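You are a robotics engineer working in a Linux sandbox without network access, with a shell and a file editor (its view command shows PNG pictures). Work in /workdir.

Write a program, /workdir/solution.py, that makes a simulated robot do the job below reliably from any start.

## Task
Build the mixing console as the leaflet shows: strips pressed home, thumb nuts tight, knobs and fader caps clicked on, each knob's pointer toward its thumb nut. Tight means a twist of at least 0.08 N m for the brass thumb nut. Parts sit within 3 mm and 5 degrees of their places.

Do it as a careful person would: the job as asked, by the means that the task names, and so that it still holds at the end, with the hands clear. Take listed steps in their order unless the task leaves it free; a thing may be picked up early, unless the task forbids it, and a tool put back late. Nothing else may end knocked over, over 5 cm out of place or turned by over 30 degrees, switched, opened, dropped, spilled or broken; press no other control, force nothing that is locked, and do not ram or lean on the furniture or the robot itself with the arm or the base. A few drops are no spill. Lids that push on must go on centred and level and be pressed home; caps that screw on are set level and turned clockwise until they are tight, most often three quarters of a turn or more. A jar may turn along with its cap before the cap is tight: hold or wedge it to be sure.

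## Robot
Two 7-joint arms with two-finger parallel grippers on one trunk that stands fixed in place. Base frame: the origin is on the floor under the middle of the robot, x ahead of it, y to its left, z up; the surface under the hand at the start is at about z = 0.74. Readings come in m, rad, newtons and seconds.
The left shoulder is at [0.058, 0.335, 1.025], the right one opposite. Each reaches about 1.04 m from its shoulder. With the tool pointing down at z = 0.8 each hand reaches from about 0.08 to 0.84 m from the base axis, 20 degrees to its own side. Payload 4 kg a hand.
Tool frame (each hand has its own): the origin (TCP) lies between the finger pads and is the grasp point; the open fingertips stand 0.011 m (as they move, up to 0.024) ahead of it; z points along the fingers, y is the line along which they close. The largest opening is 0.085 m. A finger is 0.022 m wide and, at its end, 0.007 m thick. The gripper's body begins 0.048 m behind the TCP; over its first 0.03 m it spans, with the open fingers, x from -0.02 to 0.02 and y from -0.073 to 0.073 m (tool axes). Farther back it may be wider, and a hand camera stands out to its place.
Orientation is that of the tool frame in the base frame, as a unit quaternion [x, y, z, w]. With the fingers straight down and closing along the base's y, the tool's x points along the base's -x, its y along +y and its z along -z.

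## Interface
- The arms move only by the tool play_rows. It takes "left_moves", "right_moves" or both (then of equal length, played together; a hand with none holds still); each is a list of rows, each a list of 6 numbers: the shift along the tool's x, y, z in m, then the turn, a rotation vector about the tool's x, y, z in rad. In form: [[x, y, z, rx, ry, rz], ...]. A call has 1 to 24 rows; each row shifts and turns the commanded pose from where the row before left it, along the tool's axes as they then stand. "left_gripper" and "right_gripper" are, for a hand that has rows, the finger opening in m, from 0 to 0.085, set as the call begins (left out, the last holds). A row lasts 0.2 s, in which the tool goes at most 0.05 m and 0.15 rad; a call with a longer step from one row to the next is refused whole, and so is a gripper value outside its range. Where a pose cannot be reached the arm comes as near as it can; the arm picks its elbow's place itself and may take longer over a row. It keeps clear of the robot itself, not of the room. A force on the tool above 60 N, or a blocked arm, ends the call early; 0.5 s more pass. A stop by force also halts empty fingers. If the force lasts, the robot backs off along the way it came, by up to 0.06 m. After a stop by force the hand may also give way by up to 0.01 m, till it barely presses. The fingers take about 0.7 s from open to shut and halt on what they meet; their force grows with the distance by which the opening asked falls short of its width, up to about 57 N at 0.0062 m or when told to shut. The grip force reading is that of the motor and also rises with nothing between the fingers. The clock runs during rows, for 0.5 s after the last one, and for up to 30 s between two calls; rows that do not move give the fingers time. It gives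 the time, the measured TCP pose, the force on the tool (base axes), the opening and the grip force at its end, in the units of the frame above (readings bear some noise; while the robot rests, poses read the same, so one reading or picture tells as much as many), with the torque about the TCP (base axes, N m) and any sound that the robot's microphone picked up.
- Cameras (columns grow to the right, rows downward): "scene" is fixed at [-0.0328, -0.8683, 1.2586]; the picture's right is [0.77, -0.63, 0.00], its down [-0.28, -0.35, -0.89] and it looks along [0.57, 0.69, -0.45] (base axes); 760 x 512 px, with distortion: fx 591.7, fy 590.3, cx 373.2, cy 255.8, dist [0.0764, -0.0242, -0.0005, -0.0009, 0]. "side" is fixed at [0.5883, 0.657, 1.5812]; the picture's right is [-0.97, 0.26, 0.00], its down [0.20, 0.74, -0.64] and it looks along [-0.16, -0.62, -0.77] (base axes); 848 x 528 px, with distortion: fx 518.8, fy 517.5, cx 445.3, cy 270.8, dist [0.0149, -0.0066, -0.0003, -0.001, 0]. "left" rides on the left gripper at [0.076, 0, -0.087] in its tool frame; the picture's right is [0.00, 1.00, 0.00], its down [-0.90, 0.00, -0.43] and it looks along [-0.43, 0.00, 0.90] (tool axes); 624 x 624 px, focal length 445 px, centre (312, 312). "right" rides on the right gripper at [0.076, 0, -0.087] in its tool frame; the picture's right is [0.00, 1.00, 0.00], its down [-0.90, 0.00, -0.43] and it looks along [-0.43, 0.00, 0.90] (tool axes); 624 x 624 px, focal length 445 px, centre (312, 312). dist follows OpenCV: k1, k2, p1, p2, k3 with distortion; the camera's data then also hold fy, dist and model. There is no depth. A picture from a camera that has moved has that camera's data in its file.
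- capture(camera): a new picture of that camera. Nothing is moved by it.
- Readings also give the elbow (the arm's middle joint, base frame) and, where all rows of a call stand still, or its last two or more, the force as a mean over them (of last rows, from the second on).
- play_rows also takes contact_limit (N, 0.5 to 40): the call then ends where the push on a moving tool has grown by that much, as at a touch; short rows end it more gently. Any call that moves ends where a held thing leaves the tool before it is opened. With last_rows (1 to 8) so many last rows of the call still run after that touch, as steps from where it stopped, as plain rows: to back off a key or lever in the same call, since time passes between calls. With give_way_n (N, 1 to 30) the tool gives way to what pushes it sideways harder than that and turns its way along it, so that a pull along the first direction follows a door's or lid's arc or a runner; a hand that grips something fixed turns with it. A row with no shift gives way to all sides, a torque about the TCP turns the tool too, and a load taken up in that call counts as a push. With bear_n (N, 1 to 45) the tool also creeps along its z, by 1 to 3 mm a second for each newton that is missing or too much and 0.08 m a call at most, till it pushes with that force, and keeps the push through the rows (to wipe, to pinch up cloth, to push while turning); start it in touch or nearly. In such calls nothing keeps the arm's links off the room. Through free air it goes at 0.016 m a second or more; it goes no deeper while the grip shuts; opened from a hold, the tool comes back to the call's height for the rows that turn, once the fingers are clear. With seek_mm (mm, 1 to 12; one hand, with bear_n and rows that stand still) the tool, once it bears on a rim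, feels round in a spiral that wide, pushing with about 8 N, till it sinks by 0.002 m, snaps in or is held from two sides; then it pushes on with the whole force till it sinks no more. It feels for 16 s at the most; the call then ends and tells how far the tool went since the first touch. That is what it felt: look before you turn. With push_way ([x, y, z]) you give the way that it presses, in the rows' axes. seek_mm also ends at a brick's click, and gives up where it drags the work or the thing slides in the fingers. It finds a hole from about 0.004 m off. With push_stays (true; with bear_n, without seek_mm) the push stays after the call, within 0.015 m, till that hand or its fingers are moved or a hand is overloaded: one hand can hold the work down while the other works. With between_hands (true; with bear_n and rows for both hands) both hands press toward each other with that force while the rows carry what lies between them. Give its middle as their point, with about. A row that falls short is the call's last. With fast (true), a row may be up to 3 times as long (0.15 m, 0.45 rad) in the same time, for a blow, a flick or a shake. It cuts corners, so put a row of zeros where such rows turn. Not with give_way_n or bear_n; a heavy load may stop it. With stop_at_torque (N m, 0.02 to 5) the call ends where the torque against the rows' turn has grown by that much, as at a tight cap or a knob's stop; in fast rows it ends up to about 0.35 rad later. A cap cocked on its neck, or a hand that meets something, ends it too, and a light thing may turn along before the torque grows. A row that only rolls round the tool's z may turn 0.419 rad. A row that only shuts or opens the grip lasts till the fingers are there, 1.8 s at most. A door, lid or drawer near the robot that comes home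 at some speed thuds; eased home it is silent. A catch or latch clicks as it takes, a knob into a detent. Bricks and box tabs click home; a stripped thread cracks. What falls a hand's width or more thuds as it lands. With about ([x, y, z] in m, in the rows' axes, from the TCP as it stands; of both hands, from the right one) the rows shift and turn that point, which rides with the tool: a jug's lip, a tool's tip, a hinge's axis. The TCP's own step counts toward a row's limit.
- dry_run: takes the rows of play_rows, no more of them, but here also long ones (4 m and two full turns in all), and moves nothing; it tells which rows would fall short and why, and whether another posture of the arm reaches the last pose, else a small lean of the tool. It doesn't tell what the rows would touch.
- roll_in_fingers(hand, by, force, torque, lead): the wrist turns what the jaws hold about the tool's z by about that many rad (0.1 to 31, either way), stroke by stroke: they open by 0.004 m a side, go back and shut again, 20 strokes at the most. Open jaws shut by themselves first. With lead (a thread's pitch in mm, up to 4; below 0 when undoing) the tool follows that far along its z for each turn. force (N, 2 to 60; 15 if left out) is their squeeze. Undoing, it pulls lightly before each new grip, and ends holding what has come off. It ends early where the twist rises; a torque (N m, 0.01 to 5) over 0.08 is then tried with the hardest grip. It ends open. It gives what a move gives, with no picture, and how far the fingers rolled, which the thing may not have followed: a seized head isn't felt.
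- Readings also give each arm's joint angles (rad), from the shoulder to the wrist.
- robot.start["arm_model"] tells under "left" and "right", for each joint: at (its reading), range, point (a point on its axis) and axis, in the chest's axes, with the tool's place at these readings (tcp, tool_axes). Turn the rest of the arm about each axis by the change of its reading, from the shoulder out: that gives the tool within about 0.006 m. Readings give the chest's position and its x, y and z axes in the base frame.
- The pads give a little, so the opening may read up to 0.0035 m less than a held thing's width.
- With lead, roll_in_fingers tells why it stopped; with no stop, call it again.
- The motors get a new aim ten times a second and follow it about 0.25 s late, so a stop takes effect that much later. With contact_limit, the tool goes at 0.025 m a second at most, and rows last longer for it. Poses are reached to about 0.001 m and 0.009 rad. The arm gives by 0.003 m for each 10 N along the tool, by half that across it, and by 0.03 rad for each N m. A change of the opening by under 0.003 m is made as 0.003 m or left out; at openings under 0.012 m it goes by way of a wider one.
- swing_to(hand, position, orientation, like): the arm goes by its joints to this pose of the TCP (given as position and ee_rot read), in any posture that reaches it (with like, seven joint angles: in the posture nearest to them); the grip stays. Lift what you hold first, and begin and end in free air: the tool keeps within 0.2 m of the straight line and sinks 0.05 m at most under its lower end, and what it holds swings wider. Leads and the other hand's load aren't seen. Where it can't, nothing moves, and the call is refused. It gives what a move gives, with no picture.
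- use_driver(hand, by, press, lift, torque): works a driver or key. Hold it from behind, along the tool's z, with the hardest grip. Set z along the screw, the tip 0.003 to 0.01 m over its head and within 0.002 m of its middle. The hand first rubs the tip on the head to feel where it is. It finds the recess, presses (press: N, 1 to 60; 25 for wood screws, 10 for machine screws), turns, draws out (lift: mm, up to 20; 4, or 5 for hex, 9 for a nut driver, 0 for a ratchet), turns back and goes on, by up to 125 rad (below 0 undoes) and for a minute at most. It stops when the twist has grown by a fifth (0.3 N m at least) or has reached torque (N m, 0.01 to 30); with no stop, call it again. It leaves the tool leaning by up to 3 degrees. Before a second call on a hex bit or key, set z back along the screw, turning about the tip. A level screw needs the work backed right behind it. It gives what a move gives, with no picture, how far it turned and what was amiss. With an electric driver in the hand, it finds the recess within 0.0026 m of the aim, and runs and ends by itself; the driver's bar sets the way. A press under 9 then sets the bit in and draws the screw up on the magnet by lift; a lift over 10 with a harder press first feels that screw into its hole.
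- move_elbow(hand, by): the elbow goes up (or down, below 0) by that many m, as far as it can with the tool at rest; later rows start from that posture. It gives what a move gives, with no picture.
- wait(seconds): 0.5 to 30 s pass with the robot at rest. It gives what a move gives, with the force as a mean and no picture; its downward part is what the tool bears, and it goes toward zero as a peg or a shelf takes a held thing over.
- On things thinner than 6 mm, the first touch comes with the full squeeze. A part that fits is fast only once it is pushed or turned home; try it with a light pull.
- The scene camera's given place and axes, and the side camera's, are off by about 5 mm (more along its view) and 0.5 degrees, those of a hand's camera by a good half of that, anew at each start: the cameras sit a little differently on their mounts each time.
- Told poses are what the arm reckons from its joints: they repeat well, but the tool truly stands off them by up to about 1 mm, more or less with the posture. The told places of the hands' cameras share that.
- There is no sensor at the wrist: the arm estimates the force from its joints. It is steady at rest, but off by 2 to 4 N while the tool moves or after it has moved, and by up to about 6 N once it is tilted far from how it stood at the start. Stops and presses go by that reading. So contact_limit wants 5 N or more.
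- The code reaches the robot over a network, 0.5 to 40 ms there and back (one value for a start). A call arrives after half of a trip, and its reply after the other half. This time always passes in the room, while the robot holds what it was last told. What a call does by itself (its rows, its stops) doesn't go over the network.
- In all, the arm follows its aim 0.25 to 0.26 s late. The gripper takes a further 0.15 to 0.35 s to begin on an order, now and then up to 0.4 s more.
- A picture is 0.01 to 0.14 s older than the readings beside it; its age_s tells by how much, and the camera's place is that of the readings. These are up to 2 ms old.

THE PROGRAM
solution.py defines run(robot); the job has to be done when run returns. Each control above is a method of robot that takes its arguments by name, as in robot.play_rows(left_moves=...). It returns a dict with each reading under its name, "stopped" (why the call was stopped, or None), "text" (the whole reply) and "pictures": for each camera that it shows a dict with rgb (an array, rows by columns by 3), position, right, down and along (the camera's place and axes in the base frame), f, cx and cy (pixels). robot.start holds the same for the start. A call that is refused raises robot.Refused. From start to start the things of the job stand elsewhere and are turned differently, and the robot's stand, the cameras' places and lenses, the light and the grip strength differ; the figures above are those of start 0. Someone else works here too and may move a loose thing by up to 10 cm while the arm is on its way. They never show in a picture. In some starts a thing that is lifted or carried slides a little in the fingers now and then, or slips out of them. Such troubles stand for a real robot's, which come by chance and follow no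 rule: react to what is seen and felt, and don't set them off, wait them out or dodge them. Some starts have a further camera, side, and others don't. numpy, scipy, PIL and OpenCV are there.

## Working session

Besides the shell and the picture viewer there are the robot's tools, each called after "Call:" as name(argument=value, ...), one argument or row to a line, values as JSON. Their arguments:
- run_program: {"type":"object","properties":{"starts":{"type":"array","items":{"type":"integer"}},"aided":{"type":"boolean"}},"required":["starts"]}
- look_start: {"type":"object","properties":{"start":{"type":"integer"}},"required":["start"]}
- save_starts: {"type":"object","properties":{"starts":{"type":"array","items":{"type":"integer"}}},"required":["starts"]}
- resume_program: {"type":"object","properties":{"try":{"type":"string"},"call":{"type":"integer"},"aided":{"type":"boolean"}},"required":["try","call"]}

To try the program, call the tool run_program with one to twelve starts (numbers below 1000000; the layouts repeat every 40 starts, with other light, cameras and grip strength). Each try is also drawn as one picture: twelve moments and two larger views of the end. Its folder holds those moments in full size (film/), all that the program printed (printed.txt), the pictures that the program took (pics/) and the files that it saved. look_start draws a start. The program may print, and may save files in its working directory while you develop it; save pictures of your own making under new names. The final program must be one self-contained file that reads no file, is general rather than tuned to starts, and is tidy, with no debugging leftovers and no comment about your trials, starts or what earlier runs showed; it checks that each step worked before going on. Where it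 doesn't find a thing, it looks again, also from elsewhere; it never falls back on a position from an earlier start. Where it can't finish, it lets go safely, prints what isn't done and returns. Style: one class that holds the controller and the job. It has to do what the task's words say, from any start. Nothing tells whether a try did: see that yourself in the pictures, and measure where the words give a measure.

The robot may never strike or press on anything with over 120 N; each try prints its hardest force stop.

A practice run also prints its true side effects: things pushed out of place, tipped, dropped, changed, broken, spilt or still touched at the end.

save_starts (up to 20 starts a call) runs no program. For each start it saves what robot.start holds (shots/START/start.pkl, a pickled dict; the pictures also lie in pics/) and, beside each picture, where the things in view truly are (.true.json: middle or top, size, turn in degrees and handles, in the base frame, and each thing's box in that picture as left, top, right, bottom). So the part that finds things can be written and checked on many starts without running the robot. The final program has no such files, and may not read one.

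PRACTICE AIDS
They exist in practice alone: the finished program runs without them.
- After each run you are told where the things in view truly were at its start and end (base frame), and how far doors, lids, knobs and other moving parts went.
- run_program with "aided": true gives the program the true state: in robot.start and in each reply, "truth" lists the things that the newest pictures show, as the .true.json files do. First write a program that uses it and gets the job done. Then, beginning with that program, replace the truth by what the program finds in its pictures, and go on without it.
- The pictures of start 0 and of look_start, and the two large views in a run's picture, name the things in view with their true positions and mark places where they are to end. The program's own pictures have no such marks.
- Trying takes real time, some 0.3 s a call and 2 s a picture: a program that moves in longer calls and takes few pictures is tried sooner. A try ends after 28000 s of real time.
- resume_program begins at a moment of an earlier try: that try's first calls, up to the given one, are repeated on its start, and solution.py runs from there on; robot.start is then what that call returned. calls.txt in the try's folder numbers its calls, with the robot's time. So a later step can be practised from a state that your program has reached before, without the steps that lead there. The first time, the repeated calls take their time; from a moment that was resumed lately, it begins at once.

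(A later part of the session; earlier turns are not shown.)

```bash
cd /workdir; mkdir -p dev; cat > dev/layouts.py <<'E'
import json,glob,pickle
for s in range(40):
    th=json.load(open(f'shots/{s}/pics/000_scene.true.json'))['things']
    d=pickle.load(open(f'shots/{s}/start.pkl','rb'))
    print(s, 'L',d['left_position'],'R',d['right_position'], list(d['pictures']), len(th), d['chest position'])
    for t in th:
        if 'frame' in t['name'] or 'strip' in t['name']:
            print('    ',t['name'],t['centre'],t['size'],t['yaw'],t['tilt'],t['foot_top_z'])
E
python3 dev/layouts.py
python3 - <<'E'
from PIL import Image
for k in range(4):
    im=Image.new('RGB',(760*2,512*5))
    for i in range(10):
        im.paste(Image.open(f'/workdir/shots/{k*10+i}/pics/000_scene.png'),((i%2)*760,(i//2)*512))
    im.save(f'/workdir/dev/sheet{k}.png')
E
```

```text
0 L [0.4224, 0.1826, 1.1002] R [0.4261, -0.173, 1.1018] ['scene', 'right', 'left', 'side'] 16 [-0.0, 0.0002, 1.0248]
     console frame [0.587, -0.094, 0.772] [0.252, 0.209, 0.064] -89.0 0 [0.74, 0.804]
     red channel strip [0.434, -0.517, 0.76] [0.041, 0.18, 0.065] 179.0 84 [0.736, 0.783]
     yellow channel strip [0.63, 0.101, 0.772] [0.041, 0.18, 0.065] -89.0 0 [0.74, 0.805]
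     green channel strip [0.419, 0.052, 0.76] [0.041, 0.18, 0.065] 1.0 84 [0.736, 0.783]
     blue channel strip [0.626, -0.266, 0.772] [0.041, 0.18, 0.065] -91.0 0 [0.74, 0.805]
1 L [0.4305, 0.1607, 1.0535] R [0.4711, -0.2712, 1.0121] ['scene', 'right', 'left', 'side'] 16 [-0.0001, 0.0, 1.0248]
     console frame [0.607, -0.031, 0.772] [0.252, 0.209, 0.064] -1.0 0 [0.74, 0.804]
     red channel strip [0.633, -0.235, 0.772] [0.041, 0.18, 0.065] -91.0 0 [0.74, 0.805]
     yellow channel strip [0.689, 0.117, 0.772] [0.041, 0.18, 0.065] -87.0 0 [0.74, 0.805]
     green channel strip [0.61, 0.23, 0.76] [0.041, 0.18, 0.065] -86.0 84 [0.736, 0.783]
     blue channel strip [0.479, -0.349, 0.76] [0.041, 0.18, 0.065] 108.0 84 [0.736, 0.783]
2 L [0.4798, 0.256, 1.0655] R [0.4293, -0.1647, 1.0805] ['scene', 'right', 'left', 'side'] 16 [0.0, -0.0001, 1.0247]
     console frame [0.51, -0.039, 0.772] [0.252, 0.209, 0.064] -97.0 0 [0.74, 0.804]
     red channel strip [0.698, -0.373, 0.76] [0.041, 0.18, 0.065] 28.0 84 [0.736, 0.783]
     yellow channel strip [0.562, 0.143, 0.772] [0.041, 0.18, 0.065] -93.0 0 [0.74, 0.805]
     green channel strip [0.646, 0.215, 0.772] [0.041, 0.18, 0.065] -92.0 0 [0.74, 0.805]
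     blue channel strip [0.567, -0.217, 0.772] [0.041, 0.18, 0.065] -92.0 0 [0.74, 0.805]
3 L [0.4884, 0.3374, 1.0505] R [0.4521, -0.0843, 1.0862] ['scene', 'right', 'left', 'side'] 16 [0.0001, -0.0, 1.0248]
     console frame [0.516, 0.023, 0.772] [0.252, 0.209, 0.064] -177.0 0 [0.74, 0.804]
     red channel strip [0.573, -0.324, 0.76] [0.041, 0.18, 0.065] 70.0 84 [0.736, 0.783]
     yellow channel strip [0.688, 0.18, 0.772] [0.041, 0.18, 0.065] -90.0 0 [0.74, 0.805]
     green channel strip [0.613, 0.289, 0.76] [0.041, 0.18, 0.065] 73.0 84 [0.736, 0.783]
     blue channel strip [0.626, -0.16, 0.772] [0.041, 0.18, 0.065] -88.0 0 [0.74, 0.805]
4 L [0.4853, 0.2436, 1.0384] R [0.434, -0.1521, 1.0622] ['scene', 'right', 'left', 'side'] 16 [0.0001, -0.0, 1.0247]
     console frame [0.476, 0.008, 0.772] [0.252, 0.209, 0.064] -13.0 0 [0.74, 0.804]
     red channel strip [0.692, -0.45, 0.76] [0.041, 0.18, 0.065] -90.0 84 [0.736, 0.783]
     yellow channel strip [0.593, 0.179, 0.772] [0.041, 0.18, 0.065] -89.0 0 [0.74, 0.805]
     green channel strip [0.574, 0.328, 0.76] [0.041, 0.18, 0.065] -111.0 84 [0.736, 0.783]
     blue channel strip [0.573, -0.162, 0.772] [0.041, 0.18, 0.065] -89.0 0 [0.74, 0.805]
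5 L [0.4692, 0.2739, 1.0385] R [0.4436, -0.1212, 1.0913] ['scene', 'right', 'left', 'side'] 16 [0.0001, 0.0001, 1.0247]
     console frame [0.563, -0.041, 0.772] [0.252, 0.209, 0.064] -87.0 0 [0.74, 0.804]
     red channel strip [0.646, -0.298, 0.76] [0.041, 0.18, 0.065] 86.0 84 [0.736, 0.783]
     yellow channel strip [0.627, 0.139, 0.772] [0.041, 0.18, 0.065] -89.0 0 [0.74, 0.805]
     green channel strip [0.724, 0.22, 0.76] [0.041, 0.18, 0.065] 89.0 84 [0.736, 0.783]
     blue channel strip [0.57, -0.221, 0.772] [0.041, 0.18, 0.065] -94.0 0 [0.74, 0.805]
6 L [0.3974, 0.2316, 1.1043] R [0.4515, -0.0864, 1.0903] ['scene', 'right', 'left', 'side'] 16 [0.0001, 0.0001, 1.0249]
     console frame [0.416, 0.028, 0.772] [0.252, 0.209, 0.064] -1.0 0 [0.74, 0.804]
     red channel strip [0.536, -0.234, 0.772] [0.041, 0.18, 0.065] -84.0 0 [0.74, 0.805]
     yellow channel strip [0.483, 0.183, 0.772] [0.041, 0.18, 0.065] -82.0 0 [0.74, 0.805]
     green channel strip [0.5, 0.295, 0.772] [0.041, 0.18, 0.065] -106.0 0 [0.74, 0.805]
     blue channel strip [0.516, -0.15, 0.772] [0.041, 0.18, 0.065] -84.0 0 [0.74, 0.805]
7 L [0.4569, 0.2955, 1.0822] R [0.4539, -0.0728, 1.032] ['scene', 'right', 'left', 'side'] 16 [0.0003, -0.0001, 1.0247]
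     console frame [0.479, 0.058, 0.772] [0.252, 0.209, 0.064] -88.0 0 [0.74, 0.804]
     red channel strip [0.36, -0.413, 0.76] [0.041, 0.18, 0.065] 152.0 84 [0.736, 0.783]
     yellow channel strip [0.513, 0.233, 0.772] [0.041, 0.18, 0.065] -87.0 0 [0.74, 0.805]
     green channel strip [0.569, 0.324, 0.76] [0.041, 0.18, 0.065] 78.0 84 [0.736, 0.783]
     blue channel strip [0.524, -0.131, 0.772] [0.041, 0.18, 0.065] -89.0 0 [0.74, 0.805]
8 L [0.408, 0.2134, 1.101] R [0.4534, -0.075, 1.0479] ['scene', 'right', 'left', 'side'] 16 [-0.0, 0.0002, 1.0248]
     console frame [0.58, 0.016, 0.772] [0.252, 0.209, 0.064] -88.0 0 [0.74, 0.804]
     red channel strip [0.736, 0.004, 0.76] [0.041, 0.18, 0.065] 3.0 84 [0.736, 0.783]
     yellow channel strip [0.455, 0.259, 0.76] [0.041, 0.18, 0.065] 176.0 84 [0.736, 0.783]
     green channel strip [0.618, 0.315, 0.76] [0.041, 0.18, 0.065] -161.0 84 [0.736, 0.783]
     blue channel strip [0.557, -0.164, 0.76] [0.041, 0.18, 0.065] 91.0 84 [0.736, 0.783]
9 L [0.4613, 0.2872, 1.0603] R [0.3747, -0.031, 1.0806] ['scene', 'right', 'left', 'side'] 16 [-0.0001, 0.0001, 1.0249]
     console frame [0.542, 0.071, 0.772] [0.252, 0.209, 0.064] -90.0 0 [0.74, 0.804]
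     red channel strip [0.572, -0.216, 0.772] [0.041, 0.18, 0.065] -95.0 0 [0.74, 0.805]
     yellow channel strip [0.558, 0.246, 0.772] [0.041, 0.18, 0.065] -87.0 0 [0.74, 0.805]
     green channel strip [0.564, 0.312, 0.772] [0.041, 0.18, 0.065] -88.0 0 [0.74, 0.805]
     blue channel strip [0.605, -0.125, 0.772] [0.041, 0.18, 0.065] -83.0 0 [0.74, 0.805]
10 L [0.4634, 0.2848, 1.0774] R [0.4494, -0.1001, 1.0598] ['scene', 'right', 'left', 'side'] 16 [0.0, 0.0, 1.0248]
     console frame [0.6, 0.002, 0.772] [0.252, 0.209, 0.064] 6.0 0 [0.74, 0.804]
     red channel strip [0.815, -0.339, 0.76] [0.041, 0.18, 0.065] -140.0 84 [0.736, 0.783]
     yellow channel strip [0.688, 0.165, 0.772] [0.041, 0.18, 0.065] -89.0 0 [0.74, 0.805]
     green channel strip [0.638, 0.265, 0.76] [0.041, 0.18, 0.065] 80.0 84 [0.736, 0.783]
     blue channel strip [0.671, -0.164, 0.772] [0.041, 0.18, 0.065] -90.0 0 [0.74, 0.805]
11 L [0.4981, 0.3808, 1.0113] R [0.3736, -0.0414, 1.0855] ['scene', 'right', 'left', 'side'] 16 [0.0001, -0.0001, 1.0248]
     console frame [0.533, 0.055, 0.772] [0.252, 0.209, 0.064] 89.0 0 [0.74, 0.804]
     red channel strip [0.61, -0.183, 0.772] [0.041, 0.18, 0.065] -92.0 0 [0.74, 0.805]
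     yellow channel strip [0.687, 0.232, 0.76] [0.041, 0.18, 0.065] 90.0 84 [0.736, 0.783]
     green channel strip [0.625, 0.342, 0.772] [0.041, 0.18, 0.065] -95.0 0 [0.74, 0.805]
     blue channel strip [0.626, -0.116, 0.772] [0.041, 0.18, 0.065] -91.0 0 [0.74, 0.805]
12 L [0.4701, 0.2733, 1.0468] R [0.4503, -0.0919, 1.0907] ['scene', 'right', 'left', 'side'] 16 [-0.0, 0.0001, 1.0249]
     console frame [0.542, 0.01, 0.772] [0.252, 0.209, 0.064] -90.0 0 [0.74, 0.804]
     red channel strip [0.605, -0.25, 0.772] [0.041, 0.18, 0.065] -97.0 0 [0.74, 0.805]
     yellow channel strip [0.493, 0.191, 0.772] [0.041, 0.18, 0.065] -79.0 0 [0.74, 0.805]
     green channel strip [0.697, 0.294, 0.76] [0.041, 0.18, 0.065] -164.0 84 [0.736, 0.783]
     blue channel strip [0.52, -0.164, 0.76] [0.041, 0.18, 0.065] -81.0 84 [0.736, 0.783]
13 L [0.4587, 0.2934, 1.1002] R [0.4303, -0.1618, 1.0563] ['scene', 'right', 'left', 'side'] 16 [0.0001, -0.0, 1.0248]
     console frame [0.524, 0.049, 0.772] [0.252, 0.209, 0.064] -82.0 0 [0.74, 0.804]
     red channel strip [0.599, -0.184, 0.76] [0.041, 0.18, 0.065] 86.0 84 [0.736, 0.783]
     yellow channel strip [0.524, 0.254, 0.772] [0.041, 0.18, 0.065] -94.0 0 [0.74, 0.805]
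     green channel strip [0.805, 0.333, 0.76] [0.041, 0.18, 0.065] -92.0 84 [0.736, 0.783]
     blue channel strip [0.463, -0.353, 0.76] [0.041, 0.18, 0.065] 145.0 84 [0.736, 0.783]
14 L [0.5353, 0.3585, 1.0196] R [0.5174, -0.1633, 1.0096] ['scene', 'right', 'left', 'side'] 16 [-0.0001, -0.0001, 1.0246]
     console frame [0.686, 0.01, 0.772] [0.252, 0.209, 0.064] 3.0 0 [0.74, 0.804]
     red channel strip [0.724, -0.243, 0.772] [0.041, 0.18, 0.065] -90.0 0 [0.74, 0.805]
     yellow channel strip [0.625, 0.176, 0.772] [0.041, 0.18, 0.065] -79.0 0 [0.74, 0.805]
     green channel strip [0.739, 0.262, 0.772] [0.041, 0.18, 0.065] -93.0 0 [0.74, 0.805]
     blue channel strip [0.673, -0.163, 0.76] [0.041, 0.18, 0.065] -83.0 84 [0.736, 0.783]
15 L [0.5248, 0.3499, 1.0607] R [0.3735, -0.0434, 1.0685] ['scene', 'right', 'left', 'side'] 16 [-0.0, 0.0001, 1.0249]
     console frame [0.486, 0.092, 0.772] [0.252, 0.209, 0.064] 173.0 0 [0.74, 0.804]
     red channel strip [0.386, -0.148, 0.76] [0.041, 0.18, 0.065] 89.0 84 [0.736, 0.783]
     yellow channel strip [0.527, 0.277, 0.772] [0.041, 0.18, 0.065] -98.0 0 [0.74, 0.805]
     green channel strip [0.523, 0.568, 0.76] [0.041, 0.18, 0.065] 84.0 84 [0.736, 0.783]
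     blue channel strip [0.534, -0.072, 0.772] [0.041, 0.18, 0.065] -86.0 0 [0.74, 0.805]
16 L [0.4437, 0.1228, 1.1082] R [0.5035, -0.205, 1.0304] ['scene', 'right', 'left', 'side'] 16 [-0.0001, -0.0, 1.0248]
     console frame [0.537, -0.114, 0.772] [0.252, 0.209, 0.064] 175.0 0 [0.74, 0.804]
     red channel strip [0.732, -0.359, 0.772] [0.041, 0.18, 0.065] -90.0 0 [0.74, 0.805]
     yellow channel strip [0.582, 0.075, 0.76] [0.041, 0.18, 0.065] -74.0 84 [0.736, 0.783]
     green channel strip [0.589, 0.192, 0.772] [0.041, 0.18, 0.065] -98.0 0 [0.74, 0.805]
     blue channel strip [0.676, -0.279, 0.772] [0.041, 0.18, 0.065] -94.0 0 [0.74, 0.805]
17 L [0.4931, 0.3754, 1.0458] R [0.4555, -0.0633, 1.022] ['scene', 'right', 'left', 'side'] 16 [-0.0001, 0.0, 1.0247]
     console frame [0.513, 0.11, 0.772] [0.252, 0.209, 0.064] 8.0 0 [0.74, 0.804]
     red channel strip [0.65, -0.132, 0.772] [0.041, 0.18, 0.065] -94.0 0 [0.74, 0.805]
     yellow channel strip [0.637, 0.296, 0.772] [0.041, 0.18, 0.065] -91.0 0 [0.74, 0.805]
     green channel strip [0.615, 0.373, 0.772] [0.041, 0.18, 0.065] -93.0 0 [0.74, 0.805]
     blue channel strip [0.7, -0.05, 0.772] [0.041, 0.18, 0.065] -90.0 0 [0.74, 0.805]
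18 L [0.4336, 0.1532, 1.0955] R [0.4777, -0.2589, 1.0297] ['scene', 'right', 'left', 'side'] 16 [0.0001, 0.0001, 1.025]
     console frame [0.48, -0.064, 0.772] [0.252, 0.209, 0.064] 3.0 0 [0.74, 0.804]
     red channel strip [0.515, -0.329, 0.772] [0.041, 0.18, 0.065] -90.0 0 [0.74, 0.805]
     yellow channel strip [0.523, 0.097, 0.772] [0.041, 0.18, 0.065] -93.0 0 [0.74, 0.805]
     green channel strip [0.52, 0.159, 0.772] [0.041, 0.18, 0.065] -89.0 0 [0.74, 0.805]
     blue channel strip [0.431, -0.252, 0.772] [0.041, 0.18, 0.065] -78.0 0 [0.74, 0.805]
19 L [0.4116, 0.2052, 1.0812] R [0.5149, -0.1747, 1.0049] ['scene', 'right', 'left', 'side'] 16 [0.0001, -0.0002, 1.0247]
     console frame [0.572, 0.014, 0.772] [0.252, 0.209, 0.064] -16.0 0 [0.74, 0.804]
     red channel strip [0.619, -0.263, 0.772] [0.041, 0.18, 0.065] -97.0 0 [0.74, 0.805]
     yellow channel strip [0.582, 0.198, 0.772] [0.041, 0.18, 0.065] -90.0 0 [0.74, 0.805]
     green channel strip [0.62, 0.259, 0.772] [0.041, 0.18, 0.065] -89.0 0 [0.74, 0.805]
     blue channel strip [0.597, -0.189, 0.772] [0.041, 0.18, 0.065] -95.0 0 [0.74, 0.805]
20 L [0.4261, 0.1723, 1.1041] R [0.4303, -0.163, 1.088] ['scene', 'right', 'left', 'side'] 16 [0.0, 0.0001, 1.0248]
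     console frame [0.633, -0.034, 0.772] [0.252, 0.209, 0.064] -88.0 0 [0.74, 0.804]
     red channel strip [0.677, -0.345, 0.76] [0.041, 0.18, 0.065] -88.0 84 [0.736, 0.783]
     yellow channel strip [0.674, 0.152, 0.772] [0.041, 0.18, 0.065] -103.0 0 [0.74, 0.805]
     green channel strip [0.916, 0.211, 0.76] [0.041, 0.18, 0.065] 142.0 84 [0.736, 0.783]
     blue channel strip [0.632, -0.231, 0.76] [0.041, 0.18, 0.065] 89.0 84 [0.736, 0.783]
21 L [0.4993, 0.2154, 1.0013] R [0.4318, -0.1572, 1.1018] ['scene', 'right', 'left', 'side'] 16 [0.0002, -0.0, 1.0248]
     console frame [0.492, -0.09, 0.772] [0.252, 0.209, 0.064] -90.0 0 [0.74, 0.804]
     red channel strip [0.558, -0.364, 0.772] [0.041, 0.18, 0.065] -100.0 0 [0.74, 0.805]
     yellow channel strip [0.532, 0.085, 0.772] [0.041, 0.18, 0.065] -91.0 0 [0.74, 0.805]
     green channel strip [0.336, 0.153, 0.76] [0.041, 0.18, 0.065] -10.0 84 [0.736, 0.783]
     blue channel strip [0.504, -0.27, 0.772] [0.041, 0.18, 0.065] -78.0 0 [0.74, 0.805]
22 L [0.4282, 0.1683, 1.099] R [0.4899, -0.2367, 0.9972] ['scene', 'right', 'left', 'side'] 16 [0.0, 0.0, 1.0249]
     console frame [0.513, -0.084, 0.772] [0.252, 0.209, 0.064] -92.0 0 [0.74, 0.804]
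     red channel strip [0.51, -0.431, 0.76] [0.041, 0.18, 0.065] 178.0 84 [0.736, 0.783]
     yellow channel strip [0.576, 0.087, 0.772] [0.041, 0.18, 0.065] -91.0 0 [0.74, 0.805]
     green channel strip [0.524, 0.184, 0.772] [0.041, 0.18, 0.065] -78.0 0 [0.74, 0.805]
     blue channel strip [0.567, -0.294, 0.76] [0.041, 0.18, 0.065] -90.0 84 [0.736, 0.783]
23 L [0.4266, 0.1704, 1.0994] R [0.4844, -0.2469, 1.0692] ['scene', 'right', 'left', 'side'] 16 [-0.0001, 0.0001, 1.0248]
     console frame [0.655, -0.086, 0.772] [0.252, 0.209, 0.064] -93.0 0 [0.74, 0.804]
     red channel strip [0.62, -0.349, 0.772] [0.041, 0.18, 0.065] -91.0 0 [0.74, 0.805]
     yellow channel strip [0.603, 0.106, 0.772] [0.041, 0.18, 0.065] -91.0 0 [0.74, 0.805]
     green channel strip [0.632, 0.22, 0.76] [0.041, 0.18, 0.065] -93.0 84 [0.736, 0.783]
     blue channel strip [0.624, -0.284, 0.772] [0.041, 0.18, 0.065] -93.0 0 [0.74, 0.805]
24 L [0.5189, 0.1623, 1.0331] R [0.4032, -0.2202, 1.0992] ['scene', 'right', 'left', 'side'] 16 [0.0, -0.0001, 1.0248]
     console frame [0.516, -0.086, 0.772] [0.252, 0.209, 0.064] -95.0 0 [0.74, 0.804]
     red channel strip [0.408, -0.289, 0.76] [0.041, 0.18, 0.065] -101.0 84 [0.736, 0.783]
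     yellow channel strip [0.475, 0.122, 0.772] [0.041, 0.18, 0.065] -92.0 0 [0.74, 0.805]
     green channel strip [0.549, 0.212, 0.772] [0.041, 0.18, 0.065] -89.0 0 [0.74, 0.805]
     blue channel strip [0.597, -0.421, 0.76] [0.041, 0.18, 0.065] -96.0 84 [0.736, 0.783]
25 L [0.4349, 0.149, 1.0546] R [0.4404, -0.1321, 1.0542] ['scene', 'right', 'left', 'side'] 16 [0.0001, 0.0001, 1.0248]
     console frame [0.6, 0.021, 0.772] [0.252, 0.209, 0.064] -92.0 0 [0.74, 0.804]
     red channel strip [0.609, -0.247, 0.772] [0.041, 0.18, 0.065] -98.0 0 [0.74, 0.805]
     yellow channel strip [0.576, 0.187, 0.772] [0.041, 0.18, 0.065] -91.0 0 [0.74, 0.805]
     green channel strip [0.584, 0.306, 0.772] [0.041, 0.18, 0.065] -80.0 0 [0.74, 0.805]
     blue channel strip [0.574, -0.15, 0.772] [0.041, 0.18, 0.065] -88.0 0 [0.74, 0.805]
26 L [0.4498, 0.3052, 1.0671] R [0.3722, -0.0544, 1.0441] ['scene', 'right', 'left', 'side'] 16 [-0.0, 0.0001, 1.0249]
     console frame [0.525, 0.064, 0.772] [0.252, 0.209, 0.064] 90.0 0 [0.74, 0.804]
     red channel strip [0.54, -0.192, 0.76] [0.041, 0.18, 0.065] 98.0 84 [0.736, 0.783]
     yellow channel strip [0.532, 0.232, 0.772] [0.041, 0.18, 0.065] -89.0 0 [0.74, 0.805]
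     green channel strip [0.378, 0.343, 0.76] [0.041, 0.18, 0.065] 3.0 84 [0.736, 0.783]
     blue channel strip [0.578, -0.099, 0.772] [0.041, 0.18, 0.065] -90.0 0 [0.74, 0.805]
27 L [0.488, 0.2383, 1.0027] R [0.4348, -0.1489, 1.0515] ['scene', 'right', 'left', 'side'] 16 [-0.0001, -0.0, 1.0248]
     console frame [0.541, -0.04, 0.772] [0.252, 0.209, 0.064] -90.0 0 [0.74, 0.804]
     red channel strip [0.766, -0.358, 0.76] [0.041, 0.18, 0.065] -144.0 84 [0.736, 0.783]
     yellow channel strip [0.514, 0.138, 0.76] [0.041, 0.18, 0.065] 91.0 84 [0.736, 0.783]
     green channel strip [0.579, 0.252, 0.772] [0.041, 0.18, 0.065] -70.0 0 [0.74, 0.805]
     blue channel strip [0.51, -0.215, 0.76] [0.041, 0.18, 0.065] -96.0 84 [0.736, 0.783]
28 L [0.4248, 0.1756, 1.0657] R [0.4972, -0.219, 1.0451] ['scene', 'right', 'left', 'side'] 16 [0.0001, -0.0002, 1.0249]
     console frame [0.541, -0.09, 0.772] [0.252, 0.209, 0.064] -90.0 0 [0.74, 0.804]
     red channel strip [0.51, -0.333, 0.772] [0.041, 0.18, 0.065] -87.0 0 [0.74, 0.805]
     yellow channel strip [0.606, 0.076, 0.772] [0.041, 0.18, 0.065] -89.0 0 [0.74, 0.805]
     green channel strip [0.405, 0.158, 0.76] [0.041, 0.18, 0.065] 85.0 84 [0.736, 0.783]
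     blue channel strip [0.576, -0.265, 0.772] [0.041, 0.18, 0.065] -91.0 0 [0.74, 0.805]
29 L [0.5004, 0.2136, 1.0325] R [0.4902, -0.2354, 1.003] ['scene', 'right', 'left', 'side'] 16 [0.0, 0.0001, 1.0248]
     console frame [0.567, 0.011, 0.772] [0.252, 0.209, 0.064] -92.0 0 [0.74, 0.804]
     red channel strip [0.593, -0.262, 0.772] [0.041, 0.18, 0.065] -75.0 0 [0.74, 0.805]
     yellow channel strip [0.871, 0.333, 0.76] [0.041, 0.18, 0.065] -147.0 84 [0.736, 0.783]
     green channel strip [0.718, 0.273, 0.76] [0.041, 0.18, 0.065] 178.0 84 [0.736, 0.783]
     blue channel strip [0.592, -0.171, 0.772] [0.041, 0.18, 0.065] -93.0 0 [0.74, 0.805]
30 L [0.5083, 0.3562, 1.0994] R [0.453, -0.0802, 1.0471] ['scene', 'right', 'left', 'side'] 16 [0.0, 0.0, 1.0249]
     console frame [0.449, 0.111, 0.772] [0.252, 0.209, 0.064] -179.0 0 [0.74, 0.804]
     red channel strip [0.548, -0.156, 0.772] [0.041, 0.18, 0.065] -94.0 0 [0.74, 0.805]
     yellow channel strip [0.508, 0.288, 0.772] [0.041, 0.18, 0.065] -90.0 0 [0.74, 0.805]
     green channel strip [0.727, 0.401, 0.76] [0.041, 0.18, 0.065] -97.0 84 [0.736, 0.783]
     blue channel strip [0.648, -0.058, 0.772] [0.041, 0.18, 0.065] -88.0 0 [0.74, 0.805]
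31 L [0.4782, 0.2577, 1.016] R [0.4537, -0.0753, 1.062] ['scene', 'right', 'left', 'side'] 16 [-0.0, 0.0, 1.0247]
     console frame [0.457, -0.05, 0.772] [0.252, 0.209, 0.064] 4.0 0 [0.74, 0.804]
     red channel strip [0.625, -0.305, 0.76] [0.041, 0.18, 0.065] 84.0 84 [0.736, 0.783]
     yellow channel strip [0.598, 0.147, 0.772] [0.041, 0.18, 0.065] -82.0 0 [0.74, 0.805]
     green channel strip [0.507, 0.334, 0.76] [0.041, 0.18, 0.065] 2.0 84 [0.736, 0.783]
     blue channel strip [0.549, -0.218, 0.772] [0.041, 0.18, 0.065] -96.0 0 [0.74, 0.805]
32 L [0.5155, 0.4087, 1.0066] R [0.4466, -0.1082, 1.0596] ['scene', 'right', 'left', 'side'] 16 [-0.0001, -0.0001, 1.0248]
     console frame [0.464, 0.086, 0.772] [0.252, 0.209, 0.064] 1.0 0 [0.74, 0.804]
     red channel strip [0.479, -0.176, 0.76] [0.041, 0.18, 0.065] 118.0 84 [0.736, 0.783]
     yellow channel strip [0.635, 0.299, 0.772] [0.041, 0.18, 0.065] -80.0 0 [0.74, 0.805]
     green channel strip [0.655, 0.109, 0.76] [0.041, 0.18, 0.065] -180.0 84 [0.736, 0.783]
     blue channel strip [0.587, -0.068, 0.772] [0.041, 0.18, 0.065] -92.0 0 [0.74, 0.805]
33 L [0.438, 0.1402, 1.0837] R [0.4838, -0.2468, 1.0343] ['scene', 'right', 'left', 'side'] 16 [-0.0001, -0.0001, 1.0246]
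     console frame [0.465, -0.011, 0.772] [0.252, 0.209, 0.064] -3.0 0 [0.74, 0.804]
     red channel strip [0.778, -0.361, 0.76] [0.041, 0.18, 0.065] -169.0 84 [0.736, 0.783]
     yellow channel strip [0.617, 0.146, 0.772] [0.041, 0.18, 0.065] -94.0 0 [0.74, 0.805]
     green channel strip [0.415, 0.221, 0.76] [0.041, 0.18, 0.065] -73.0 84 [0.736, 0.783]
     blue channel strip [0.463, -0.23, 0.76] [0.041, 0.18, 0.065] -82.0 84 [0.736, 0.783]
34 L [0.4207, 0.1855, 1.0674] R [0.51, -0.1864, 1.0277] ['scene', 'right', 'left', 'side'] 16 [-0.0001, 0.0001, 1.0247]
     console frame [0.531, 0.042, 0.772] [0.252, 0.209, 0.064] -177.0 0 [0.74, 0.804]
     red channel strip [0.483, -0.352, 0.76] [0.041, 0.18, 0.065] 8.0 84 [0.736, 0.783]
     yellow channel strip [0.492, 0.23, 0.76] [0.041, 0.18, 0.065] -70.0 84 [0.736, 0.783]
     green channel strip [0.804, 0.335, 0.76] [0.041, 0.18, 0.065] 72.0 84 [0.736, 0.783]
     blue channel strip [0.552, -0.117, 0.772] [0.041, 0.18, 0.065] -97.0 0 [0.74, 0.805]
35 L [0.481, 0.2537, 1.0484] R [0.4503, -0.0934, 1.0692] ['scene', 'right', 'left', 'side'] 16 [0.0002, -0.0, 1.0247]
     console frame [0.619, 0.006, 0.772] [0.252, 0.209, 0.064] -86.0 0 [0.74, 0.804]
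     red channel strip [0.515, -0.255, 0.76] [0.041, 0.18, 0.065] 86.0 84 [0.736, 0.783]
     yellow channel strip [0.628, 0.178, 0.772] [0.041, 0.18, 0.065] -90.0 0 [0.74, 0.805]
     green channel strip [0.633, 0.267, 0.772] [0.041, 0.18, 0.065] -86.0 0 [0.74, 0.805]
     blue channel strip [0.626, -0.166, 0.772] [0.041, 0.18, 0.065] -91.0 0 [0.74, 0.805]
36 L [0.542, 0.4655, 1.0246] R [0.4526, -0.0813, 1.0643] ['scene', 'right', 'left', 'side'] 16 [0.0, 0.0, 1.0248]
     console frame [0.594, 0.104, 0.772] [0.252, 0.209, 0.064] -87.0 0 [0.74, 0.804]
     red channel strip [0.459, -0.297, 0.76] [0.041, 0.18, 0.065] 82.0 84 [0.736, 0.783]
     yellow channel strip [0.599, 0.287, 0.772] [0.041, 0.18, 0.065] -93.0 0 [0.74, 0.805]
     green channel strip [0.525, 0.396, 0.772] [0.041, 0.18, 0.065] -67.0 0 [0.74, 0.805]
     blue channel strip [0.57, -0.096, 0.772] [0.041, 0.18, 0.065] -110.0 0 [0.74, 0.805]
37 L [0.4516, 0.3024, 1.1022] R [0.5343, -0.1034, 1.0178] ['scene', 'right', 'left', 'side'] 16 [-0.0, 0.0, 1.0248]
     console frame [0.695, 0.028, 0.772] [0.252, 0.209, 0.064] 0.0 0 [0.74, 0.804]
     red channel strip [0.638, -0.21, 0.772] [0.041, 0.18, 0.065] -87.0 0 [0.74, 0.805]
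     yellow channel strip [0.666, 0.223, 0.772] [0.041, 0.18, 0.065] -86.0 0 [0.74, 0.805]
     green channel strip [0.766, 0.5, 0.76] [0.041, 0.18, 0.065] 5.0 84 [0.736, 0.783]
     blue channel strip [0.616, -0.132, 0.772] [0.041, 0.18, 0.065] -81.0 0 [0.74, 0.805]
38 L [0.4193, 0.1887, 1.0891] R [0.5254, -0.2354, 1.0032] ['scene', 'right', 'left', 'side'] 16 [0.0, -0.0001, 1.0248]
     console frame [0.534, -0.086, 0.772] [0.252, 0.209, 0.064] -90.0 0 [0.74, 0.804]
     red channel strip [0.603, -0.324, 0.76] [0.041, 0.18, 0.065] 91.0 84 [0.736, 0.783]
     yellow channel strip [0.594, 0.091, 0.772] [0.041, 0.18, 0.065] -87.0 0 [0.74, 0.805]
     green channel strip [0.58, 0.203, 0.772] [0.041, 0.18, 0.065] -94.0 0 [0.74, 0.805]
     blue channel strip [0.553, -0.257, 0.772] [0.041, 0.18, 0.065] -95.0 0 [0.74, 0.805]
39 L [0.4325, 0.1558, 1.065] R [0.4926, -0.2299, 0.9992] ['scene', 'right', 'left', 'side'] 16 [0.0, 0.0001, 1.0249]
     console frame [0.463, -0.03, 0.772] [0.252, 0.209, 0.064] -89.0 0 [0.74, 0.804]
     red channel strip [0.409, -0.387, 0.76] [0.041, 0.18, 0.065] 81.0 84 [0.736, 0.783]
     yellow channel strip [0.526, 0.137, 0.772] [0.041, 0.18, 0.065] -91.0 0 [0.74, 0.805]
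     green channel strip [0.496, 0.225, 0.76] [0.041, 0.18, 0.065] -82.0 84 [0.736, 0.783]
     blue channel strip [0.554, -0.231, 0.772] [0.041, 0.18, 0.065] -103.0 0 [0.74, 0.805]
```

View /workdir/dev/sheet0.png

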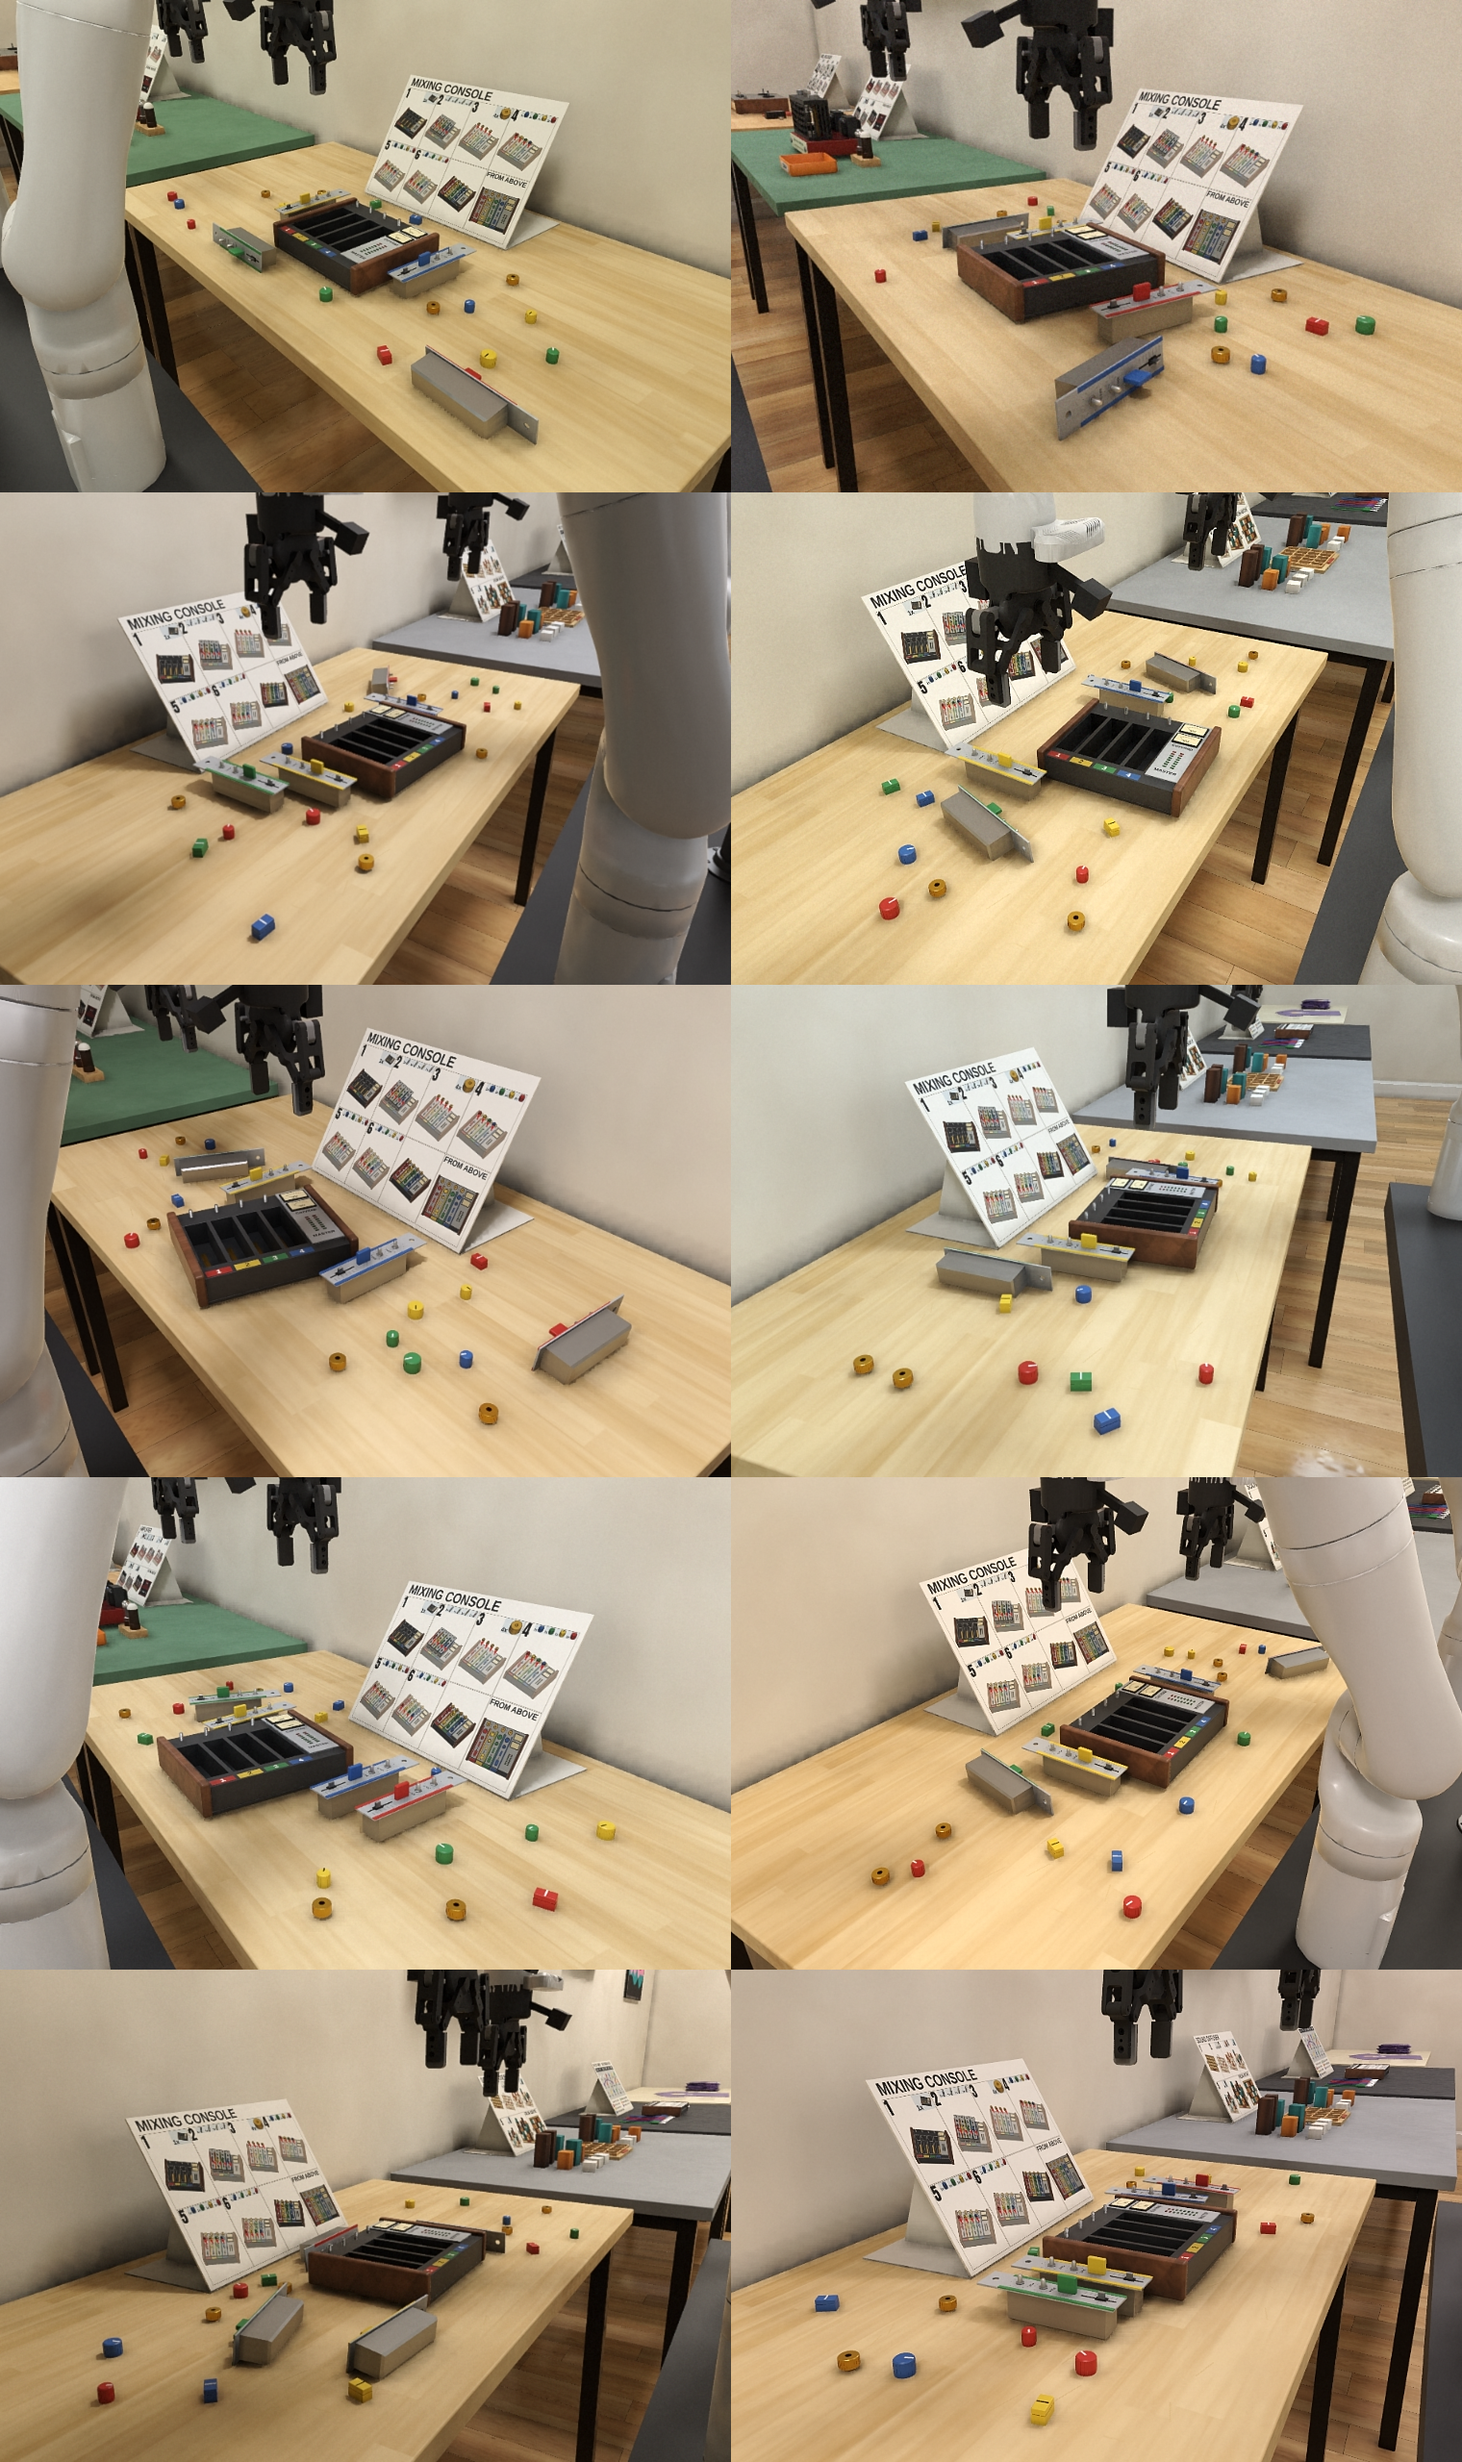

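```bash
cd /workdir; cat > dev/base.py <<'E'
import numpy as np, cv2, pickle, json
from scipy.spatial.transform import Rotation as Rot

def down(yaw, pitch=0.0):
    """tool pointing down, yaw about the base z; pitch leans the fingers"""
    R0=np.array([[-1,0,0],[0,1,0],[0,0,-1.]])
    return Rot.from_euler('z',yaw).as_matrix()@R0@Rot.from_euler('y',pitch).as_matrix()
CAM=np.array([0.076,0,-0.087]); CAMR=np.array([[0,1,0],[-0.903,0,-0.4296],[-0.4296,0,0.903]]).T
class B:
    def __init__(s,robot):
        s.r=robot; s.last=robot.start; s.n=0
    def pose(s,h):
        return np.array(s.last[h+'_position']),Rot.from_quat(s.last[h+'_ee_rot']).as_matrix()
    def call(s,name,**k):
        o=getattr(s.r,name)(**k)
        if 'left_position' in o: s.last=o
        return o
    def goto(s,h,p,R,grip=None,step=0.045,**k):
        p0,R0=s.pose(h); p=np.array(p,float)
        rv=Rot.from_matrix(R0.T@R).as_rotvec()
        n=max(1,int(np.ceil(max(np.linalg.norm(p-p0)/step,np.linalg.norm(rv)/0.14))))
        rows=[];Rc=R0
        for i in range(n):
            rows.append([float(v) for v in list(Rc.T@(p-p0)/n)+list(rv/n)]); Rc=Rc@Rot.from_rotvec(rv/n).as_matrix()
        for i in range(0,n,24):
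            a={h+'_moves':rows[i:i+24]}
            if grip is not None: a[h+'_gripper']=grip
            o=s.call('play_rows',**a,**k)
        p1,R1=s.pose(h)
        print('goto',h,np.round(p,4),'err',np.round((p1-p)*1000,1),np.round(np.degrees(Rot.from_matrix(R1@R.T).as_rotvec()),2),o['stopped'],o[h+'_joint angles'],list(o.get('pictures',{})))
        return o
    def look(s,h,target,dist,yaw,tilt=0.0,name=None):
        """camera looks at target from dist; tilt = lean of view from vertical toward yaw direction"""
        R=down(yaw,0.444-tilt)
        along=R@CAMR[:,2]
        p=np.array(target)-along*dist-R@CAM
        s.goto(h,p,R)
        return s.snap(h,name)
    def snap(s,h,name=None):
        o=s.r.capture(camera=h)
        pic=o['pictures'][h]
        if name:
            cv2.imwrite(name+'.png',pic['rgb'][:,:,::-1]); pickle.dump(dict(pic,truth=o.get('truth'),tcp=s.pose(h) if h in('left','right') else None),open(name+'.pkl','wb'))
        return o
E
cat dev/base.py > solution.py; cat >> solution.py <<'E'
def run(robot):
    b=B(robot)
    print(robot.start.keys(), robot.start.get('truth'))
    print([a for a in dir(robot) if not a.startswith('_')])
    o=b.goto('left',[0.35,0.45,1.1],down(0))
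    print(o['text']); print(o.keys())
    o=b.look('right',[0.86,-0.09,0.88],0.36,0,1.0,'leaf')
    print(o['text']); print(o.keys()); print(o.get('truth'))
    for i,y in enumerate([-0.2,-0.09,0.02]):
        o=b.look('right',[0.86,y,0.92],0.2,0,1.0,'leafa%d'%i)
        o=b.look('right',[0.82,y,0.83],0.2,0,1.0,'leafb%d'%i)
    b.goto('right',[0.5,-0.1,1.0],down(0))
    o=b.look('right',[0.587,-0.094,0.79],0.27,0,0,'frame')
    print(o.get('truth'))
    o=b.look('right',[0.587,-0.094,0.79],0.25,0,0.6,'frame2')
    o=b.look('right',[0.626,-0.266,0.78],0.2,0,0,'strip')
    o=b.look('right',[0.626,-0.266,0.78],0.2,1.57,0.7,'strip2')
    o=b.look('right',[0.43,-0.517,0.76],0.22,0,0.2,'strip3')
    o=b.look('right',[0.41,-0.39,0.75],0.17,0,0.3,'cap')
    print(o.get('truth'))
    o=b.look('right',[0.57,-0.36,0.75],0.17,0,0.3,'nut')
    print(o.get('truth'))
E
```

```text
(no output)
```

Call:
run_program(
  starts=[0],
  aided=true,
)

```text
start 0: the program ran to its end; ended at 30 s after 30 calls; force stops 0; side effects: none; picture: runs/004_start0/film.png
truly, at the start (base frame, m): console frame middle [0.587, -0.094, 0.772], turned -89.0 degrees; red channel strip middle [0.434, -0.517, 0.76], turned 179.0 degrees; yellow channel strip middle [0.63, 0.101, 0.772], turned -89.0 degrees; green channel strip middle [0.419, 0.052, 0.76], turned 1.0 degrees; blue channel strip middle [0.626, -0.266, 0.772], turned -91.0 degrees; brass thumb nut middle [0.728, -0.361, 0.747], turned 172.0 degrees; brass thumb nut middle [0.556, -0.335, 0.747], turned -86.0 degrees; brass thumb nut middle [0.719, 0.194, 0.747], turned 16.0 degrees; brass thumb nut middle [0.614, 0.281, 0.747], turned 91.0 degrees; large red knob middle [0.436, 0.41, 0.749], turned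 -125.0 degrees; large yellow knob middle [0.519, -0.476, 0.749], turned 96.0 degrees; large green knob middle [0.447, -0.189, 0.749], turned -22.0 degrees; large blue knob middle [0.428, 0.354, 0.749], turned 124.0 degrees; small red knob middle [0.4, 0.23, 0.749], turned 87.0 degrees; small yellow knob middle [0.654, -0.451, 0.749], turned 99.0 degrees; small green knob middle [0.594, -0.529, 0.749], turned -52.0 degrees
truly, at the end (base frame, m): console frame middle [0.587, -0.094, 0.772], turned -89.0 degrees; red channel strip middle [0.434, -0.517, 0.76], turned 179.0 degrees; yellow channel strip middle [0.63, 0.101, 0.772], turned -89.0 degrees; green channel strip middle [0.419, 0.052, 0.76], turned 1.0 degrees; blue channel strip middle [0.626, -0.266, 0.772], turned -91.0 degrees; brass thumb nut middle [0.728, -0.361, 0.747], turned 172.0 degrees; brass thumb nut middle [0.556, -0.335, 0.747], turned -86.0 degrees; brass thumb nut middle [0.719, 0.194, 0.747], turned 16.0 degrees; brass thumb nut middle [0.614, 0.281, 0.747], turned 91.0 degrees; large red knob middle [0.436, 0.41, 0.749], turned -125.0 degrees; large yellow knob middle [0.519, -0.476, 0.749], turned 96.0 degrees; large green knob middle [0.447, -0.189, 0.749], turned -22.0 degrees; large blue knob middle [0.428, 0.354, 0.749], turned 124.0 degrees; small red knob middle [0.4, 0.23, 0.749], turned 87.0 degrees; small yellow knob middle [0.654, -0.451, 0.749], turned 99.0 degrees; small green knob middle [0.594, -0.529, 0.749], turned -52.0 degrees
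8]}]
goto right [ 0.5825 -0.36    0.8154] err [-0.7 -0.6 -0.3] [0.25 0.12 0.21] None [-0.597, 1.332, -1.459, 1.33, 1.215, 1.632, 2.433] []
[{'name': 'console frame', 'centre': [0.587, -0.094, 0.772], 'size': [0.252, 0.209, 0.064], 'yaw': -89.0, 'tilt': 0, 'foot_top_z': [0.74, 0.804]}, {'name': 'red channel strip', 'centre': [0.434, -0.517, 0.76], 'size': [0.041, 0.18, 0.065], 'yaw': 179.0, 'tilt': 84, 'foot_top_z': [0.736, 0.783]}, {'name': 'yellow channel strip', 'centre': [0.63, 0.101, 0.772], 'size': [0.041, 0.18, 0.065], 'yaw': -89.0, 'tilt': 0, 'foot_top_z': [0.74, 0.805]}, {'name': 'green channel strip', 'centre': [0.419, 0.052, 0.76], 'size': [0.041, 0.18, 0.065], 'yaw': 1.0, 'tilt': 84, 'foot_top_z': [0.736, 0.783]}, {'name': 'blue channel strip', 'centre': [0.626, -0.266, 0.772], 'size': [0.041, 0.18, 0.065], 'yaw': -91.0, 'tilt': 0, 'foot_top_z': [0.74, 0.805]}, {'name': 'brass thumb nut', 'centre': [0.728, -0.361, 0.747], 'size': [0.021, 0.02, 0.015], 'yaw': 172.0, 'tilt': 0, 'foot_top_z': [0.74, 0.755]}, {'name': 'brass thumb nut', 'centre': [0.556, -0.335, 0.747], 'size': [0.021, 0.02, 0.015], 'yaw': -86.0, 'tilt': 0, 'foot_top_z': [0.74, 0.755]}, {'name': 'brass thumb nut', 'centre': [0.719, 0.194, 0.747], 'size': [0.021, 0.02, 0.015], 'yaw': 16.0, 'tilt': 0, 'foot_top_z': [0.74, 0.755]}, {'name': 'brass thumb nut', 'centre': [0.614, 0.281, 0.747], 'size': [0.021, 0.02, 0.015], 'yaw': 91.0, 'tilt': 0, 'foot_top_z': [0.74, 0.755]}, {'name': 'large red knob', 'centre': [0.436, 0.41, 0.749], 'size': [0.022, 0.021, 0.018], 'yaw': -125.0, 'tilt': 0, 'foot_top_z': [0.74, 0.758]}, {'name': 'large yellow knob', 'centre': [0.519, -0.476, 0.749], 'size': [0.022, 0.021, 0.018], 'yaw': 96.0, 'tilt': 0, 'foot_top_z': [0.74, 0.758]}, {'name': 'large green knob', 'centre':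 [0.447, -0.189, 0.749], 'size': [0.022, 0.021, 0.018], 'yaw': -22.0, 'tilt': 0, 'foot_top_z': [0.74, 0.758]}, {'name': 'large blue knob', 'centre': [0.428, 0.354, 0.749], 'size': [0.022, 0.021, 0.018], 'yaw': 124.0, 'tilt': 0, 'foot_top_z': [0.74, 0.758]}, {'name': 'small red knob', 'centre': [0.4, 0.23, 0.749], 'size': [0.016, 0.015, 0.018], 'yaw': 87.0, 'tilt': 0, 'foot_top_z': [0.74, 0.758]}, {'name': 'small yellow knob', 'centre': [0.654, -0.451, 0.749], 'size': [0.016, 0.015, 0.018], 'yaw': 99.0, 'tilt': 0, 'foot_top_z': [0.74, 0.758]}, {'name': 'small green knob', 'centre': [0.594, -0.529, 0.749], 'size': [0.016, 0.015, 0.018], 'yaw': -52.0, 'tilt': 0, 'foot_top_z': [0.74, 0.758]}]
```

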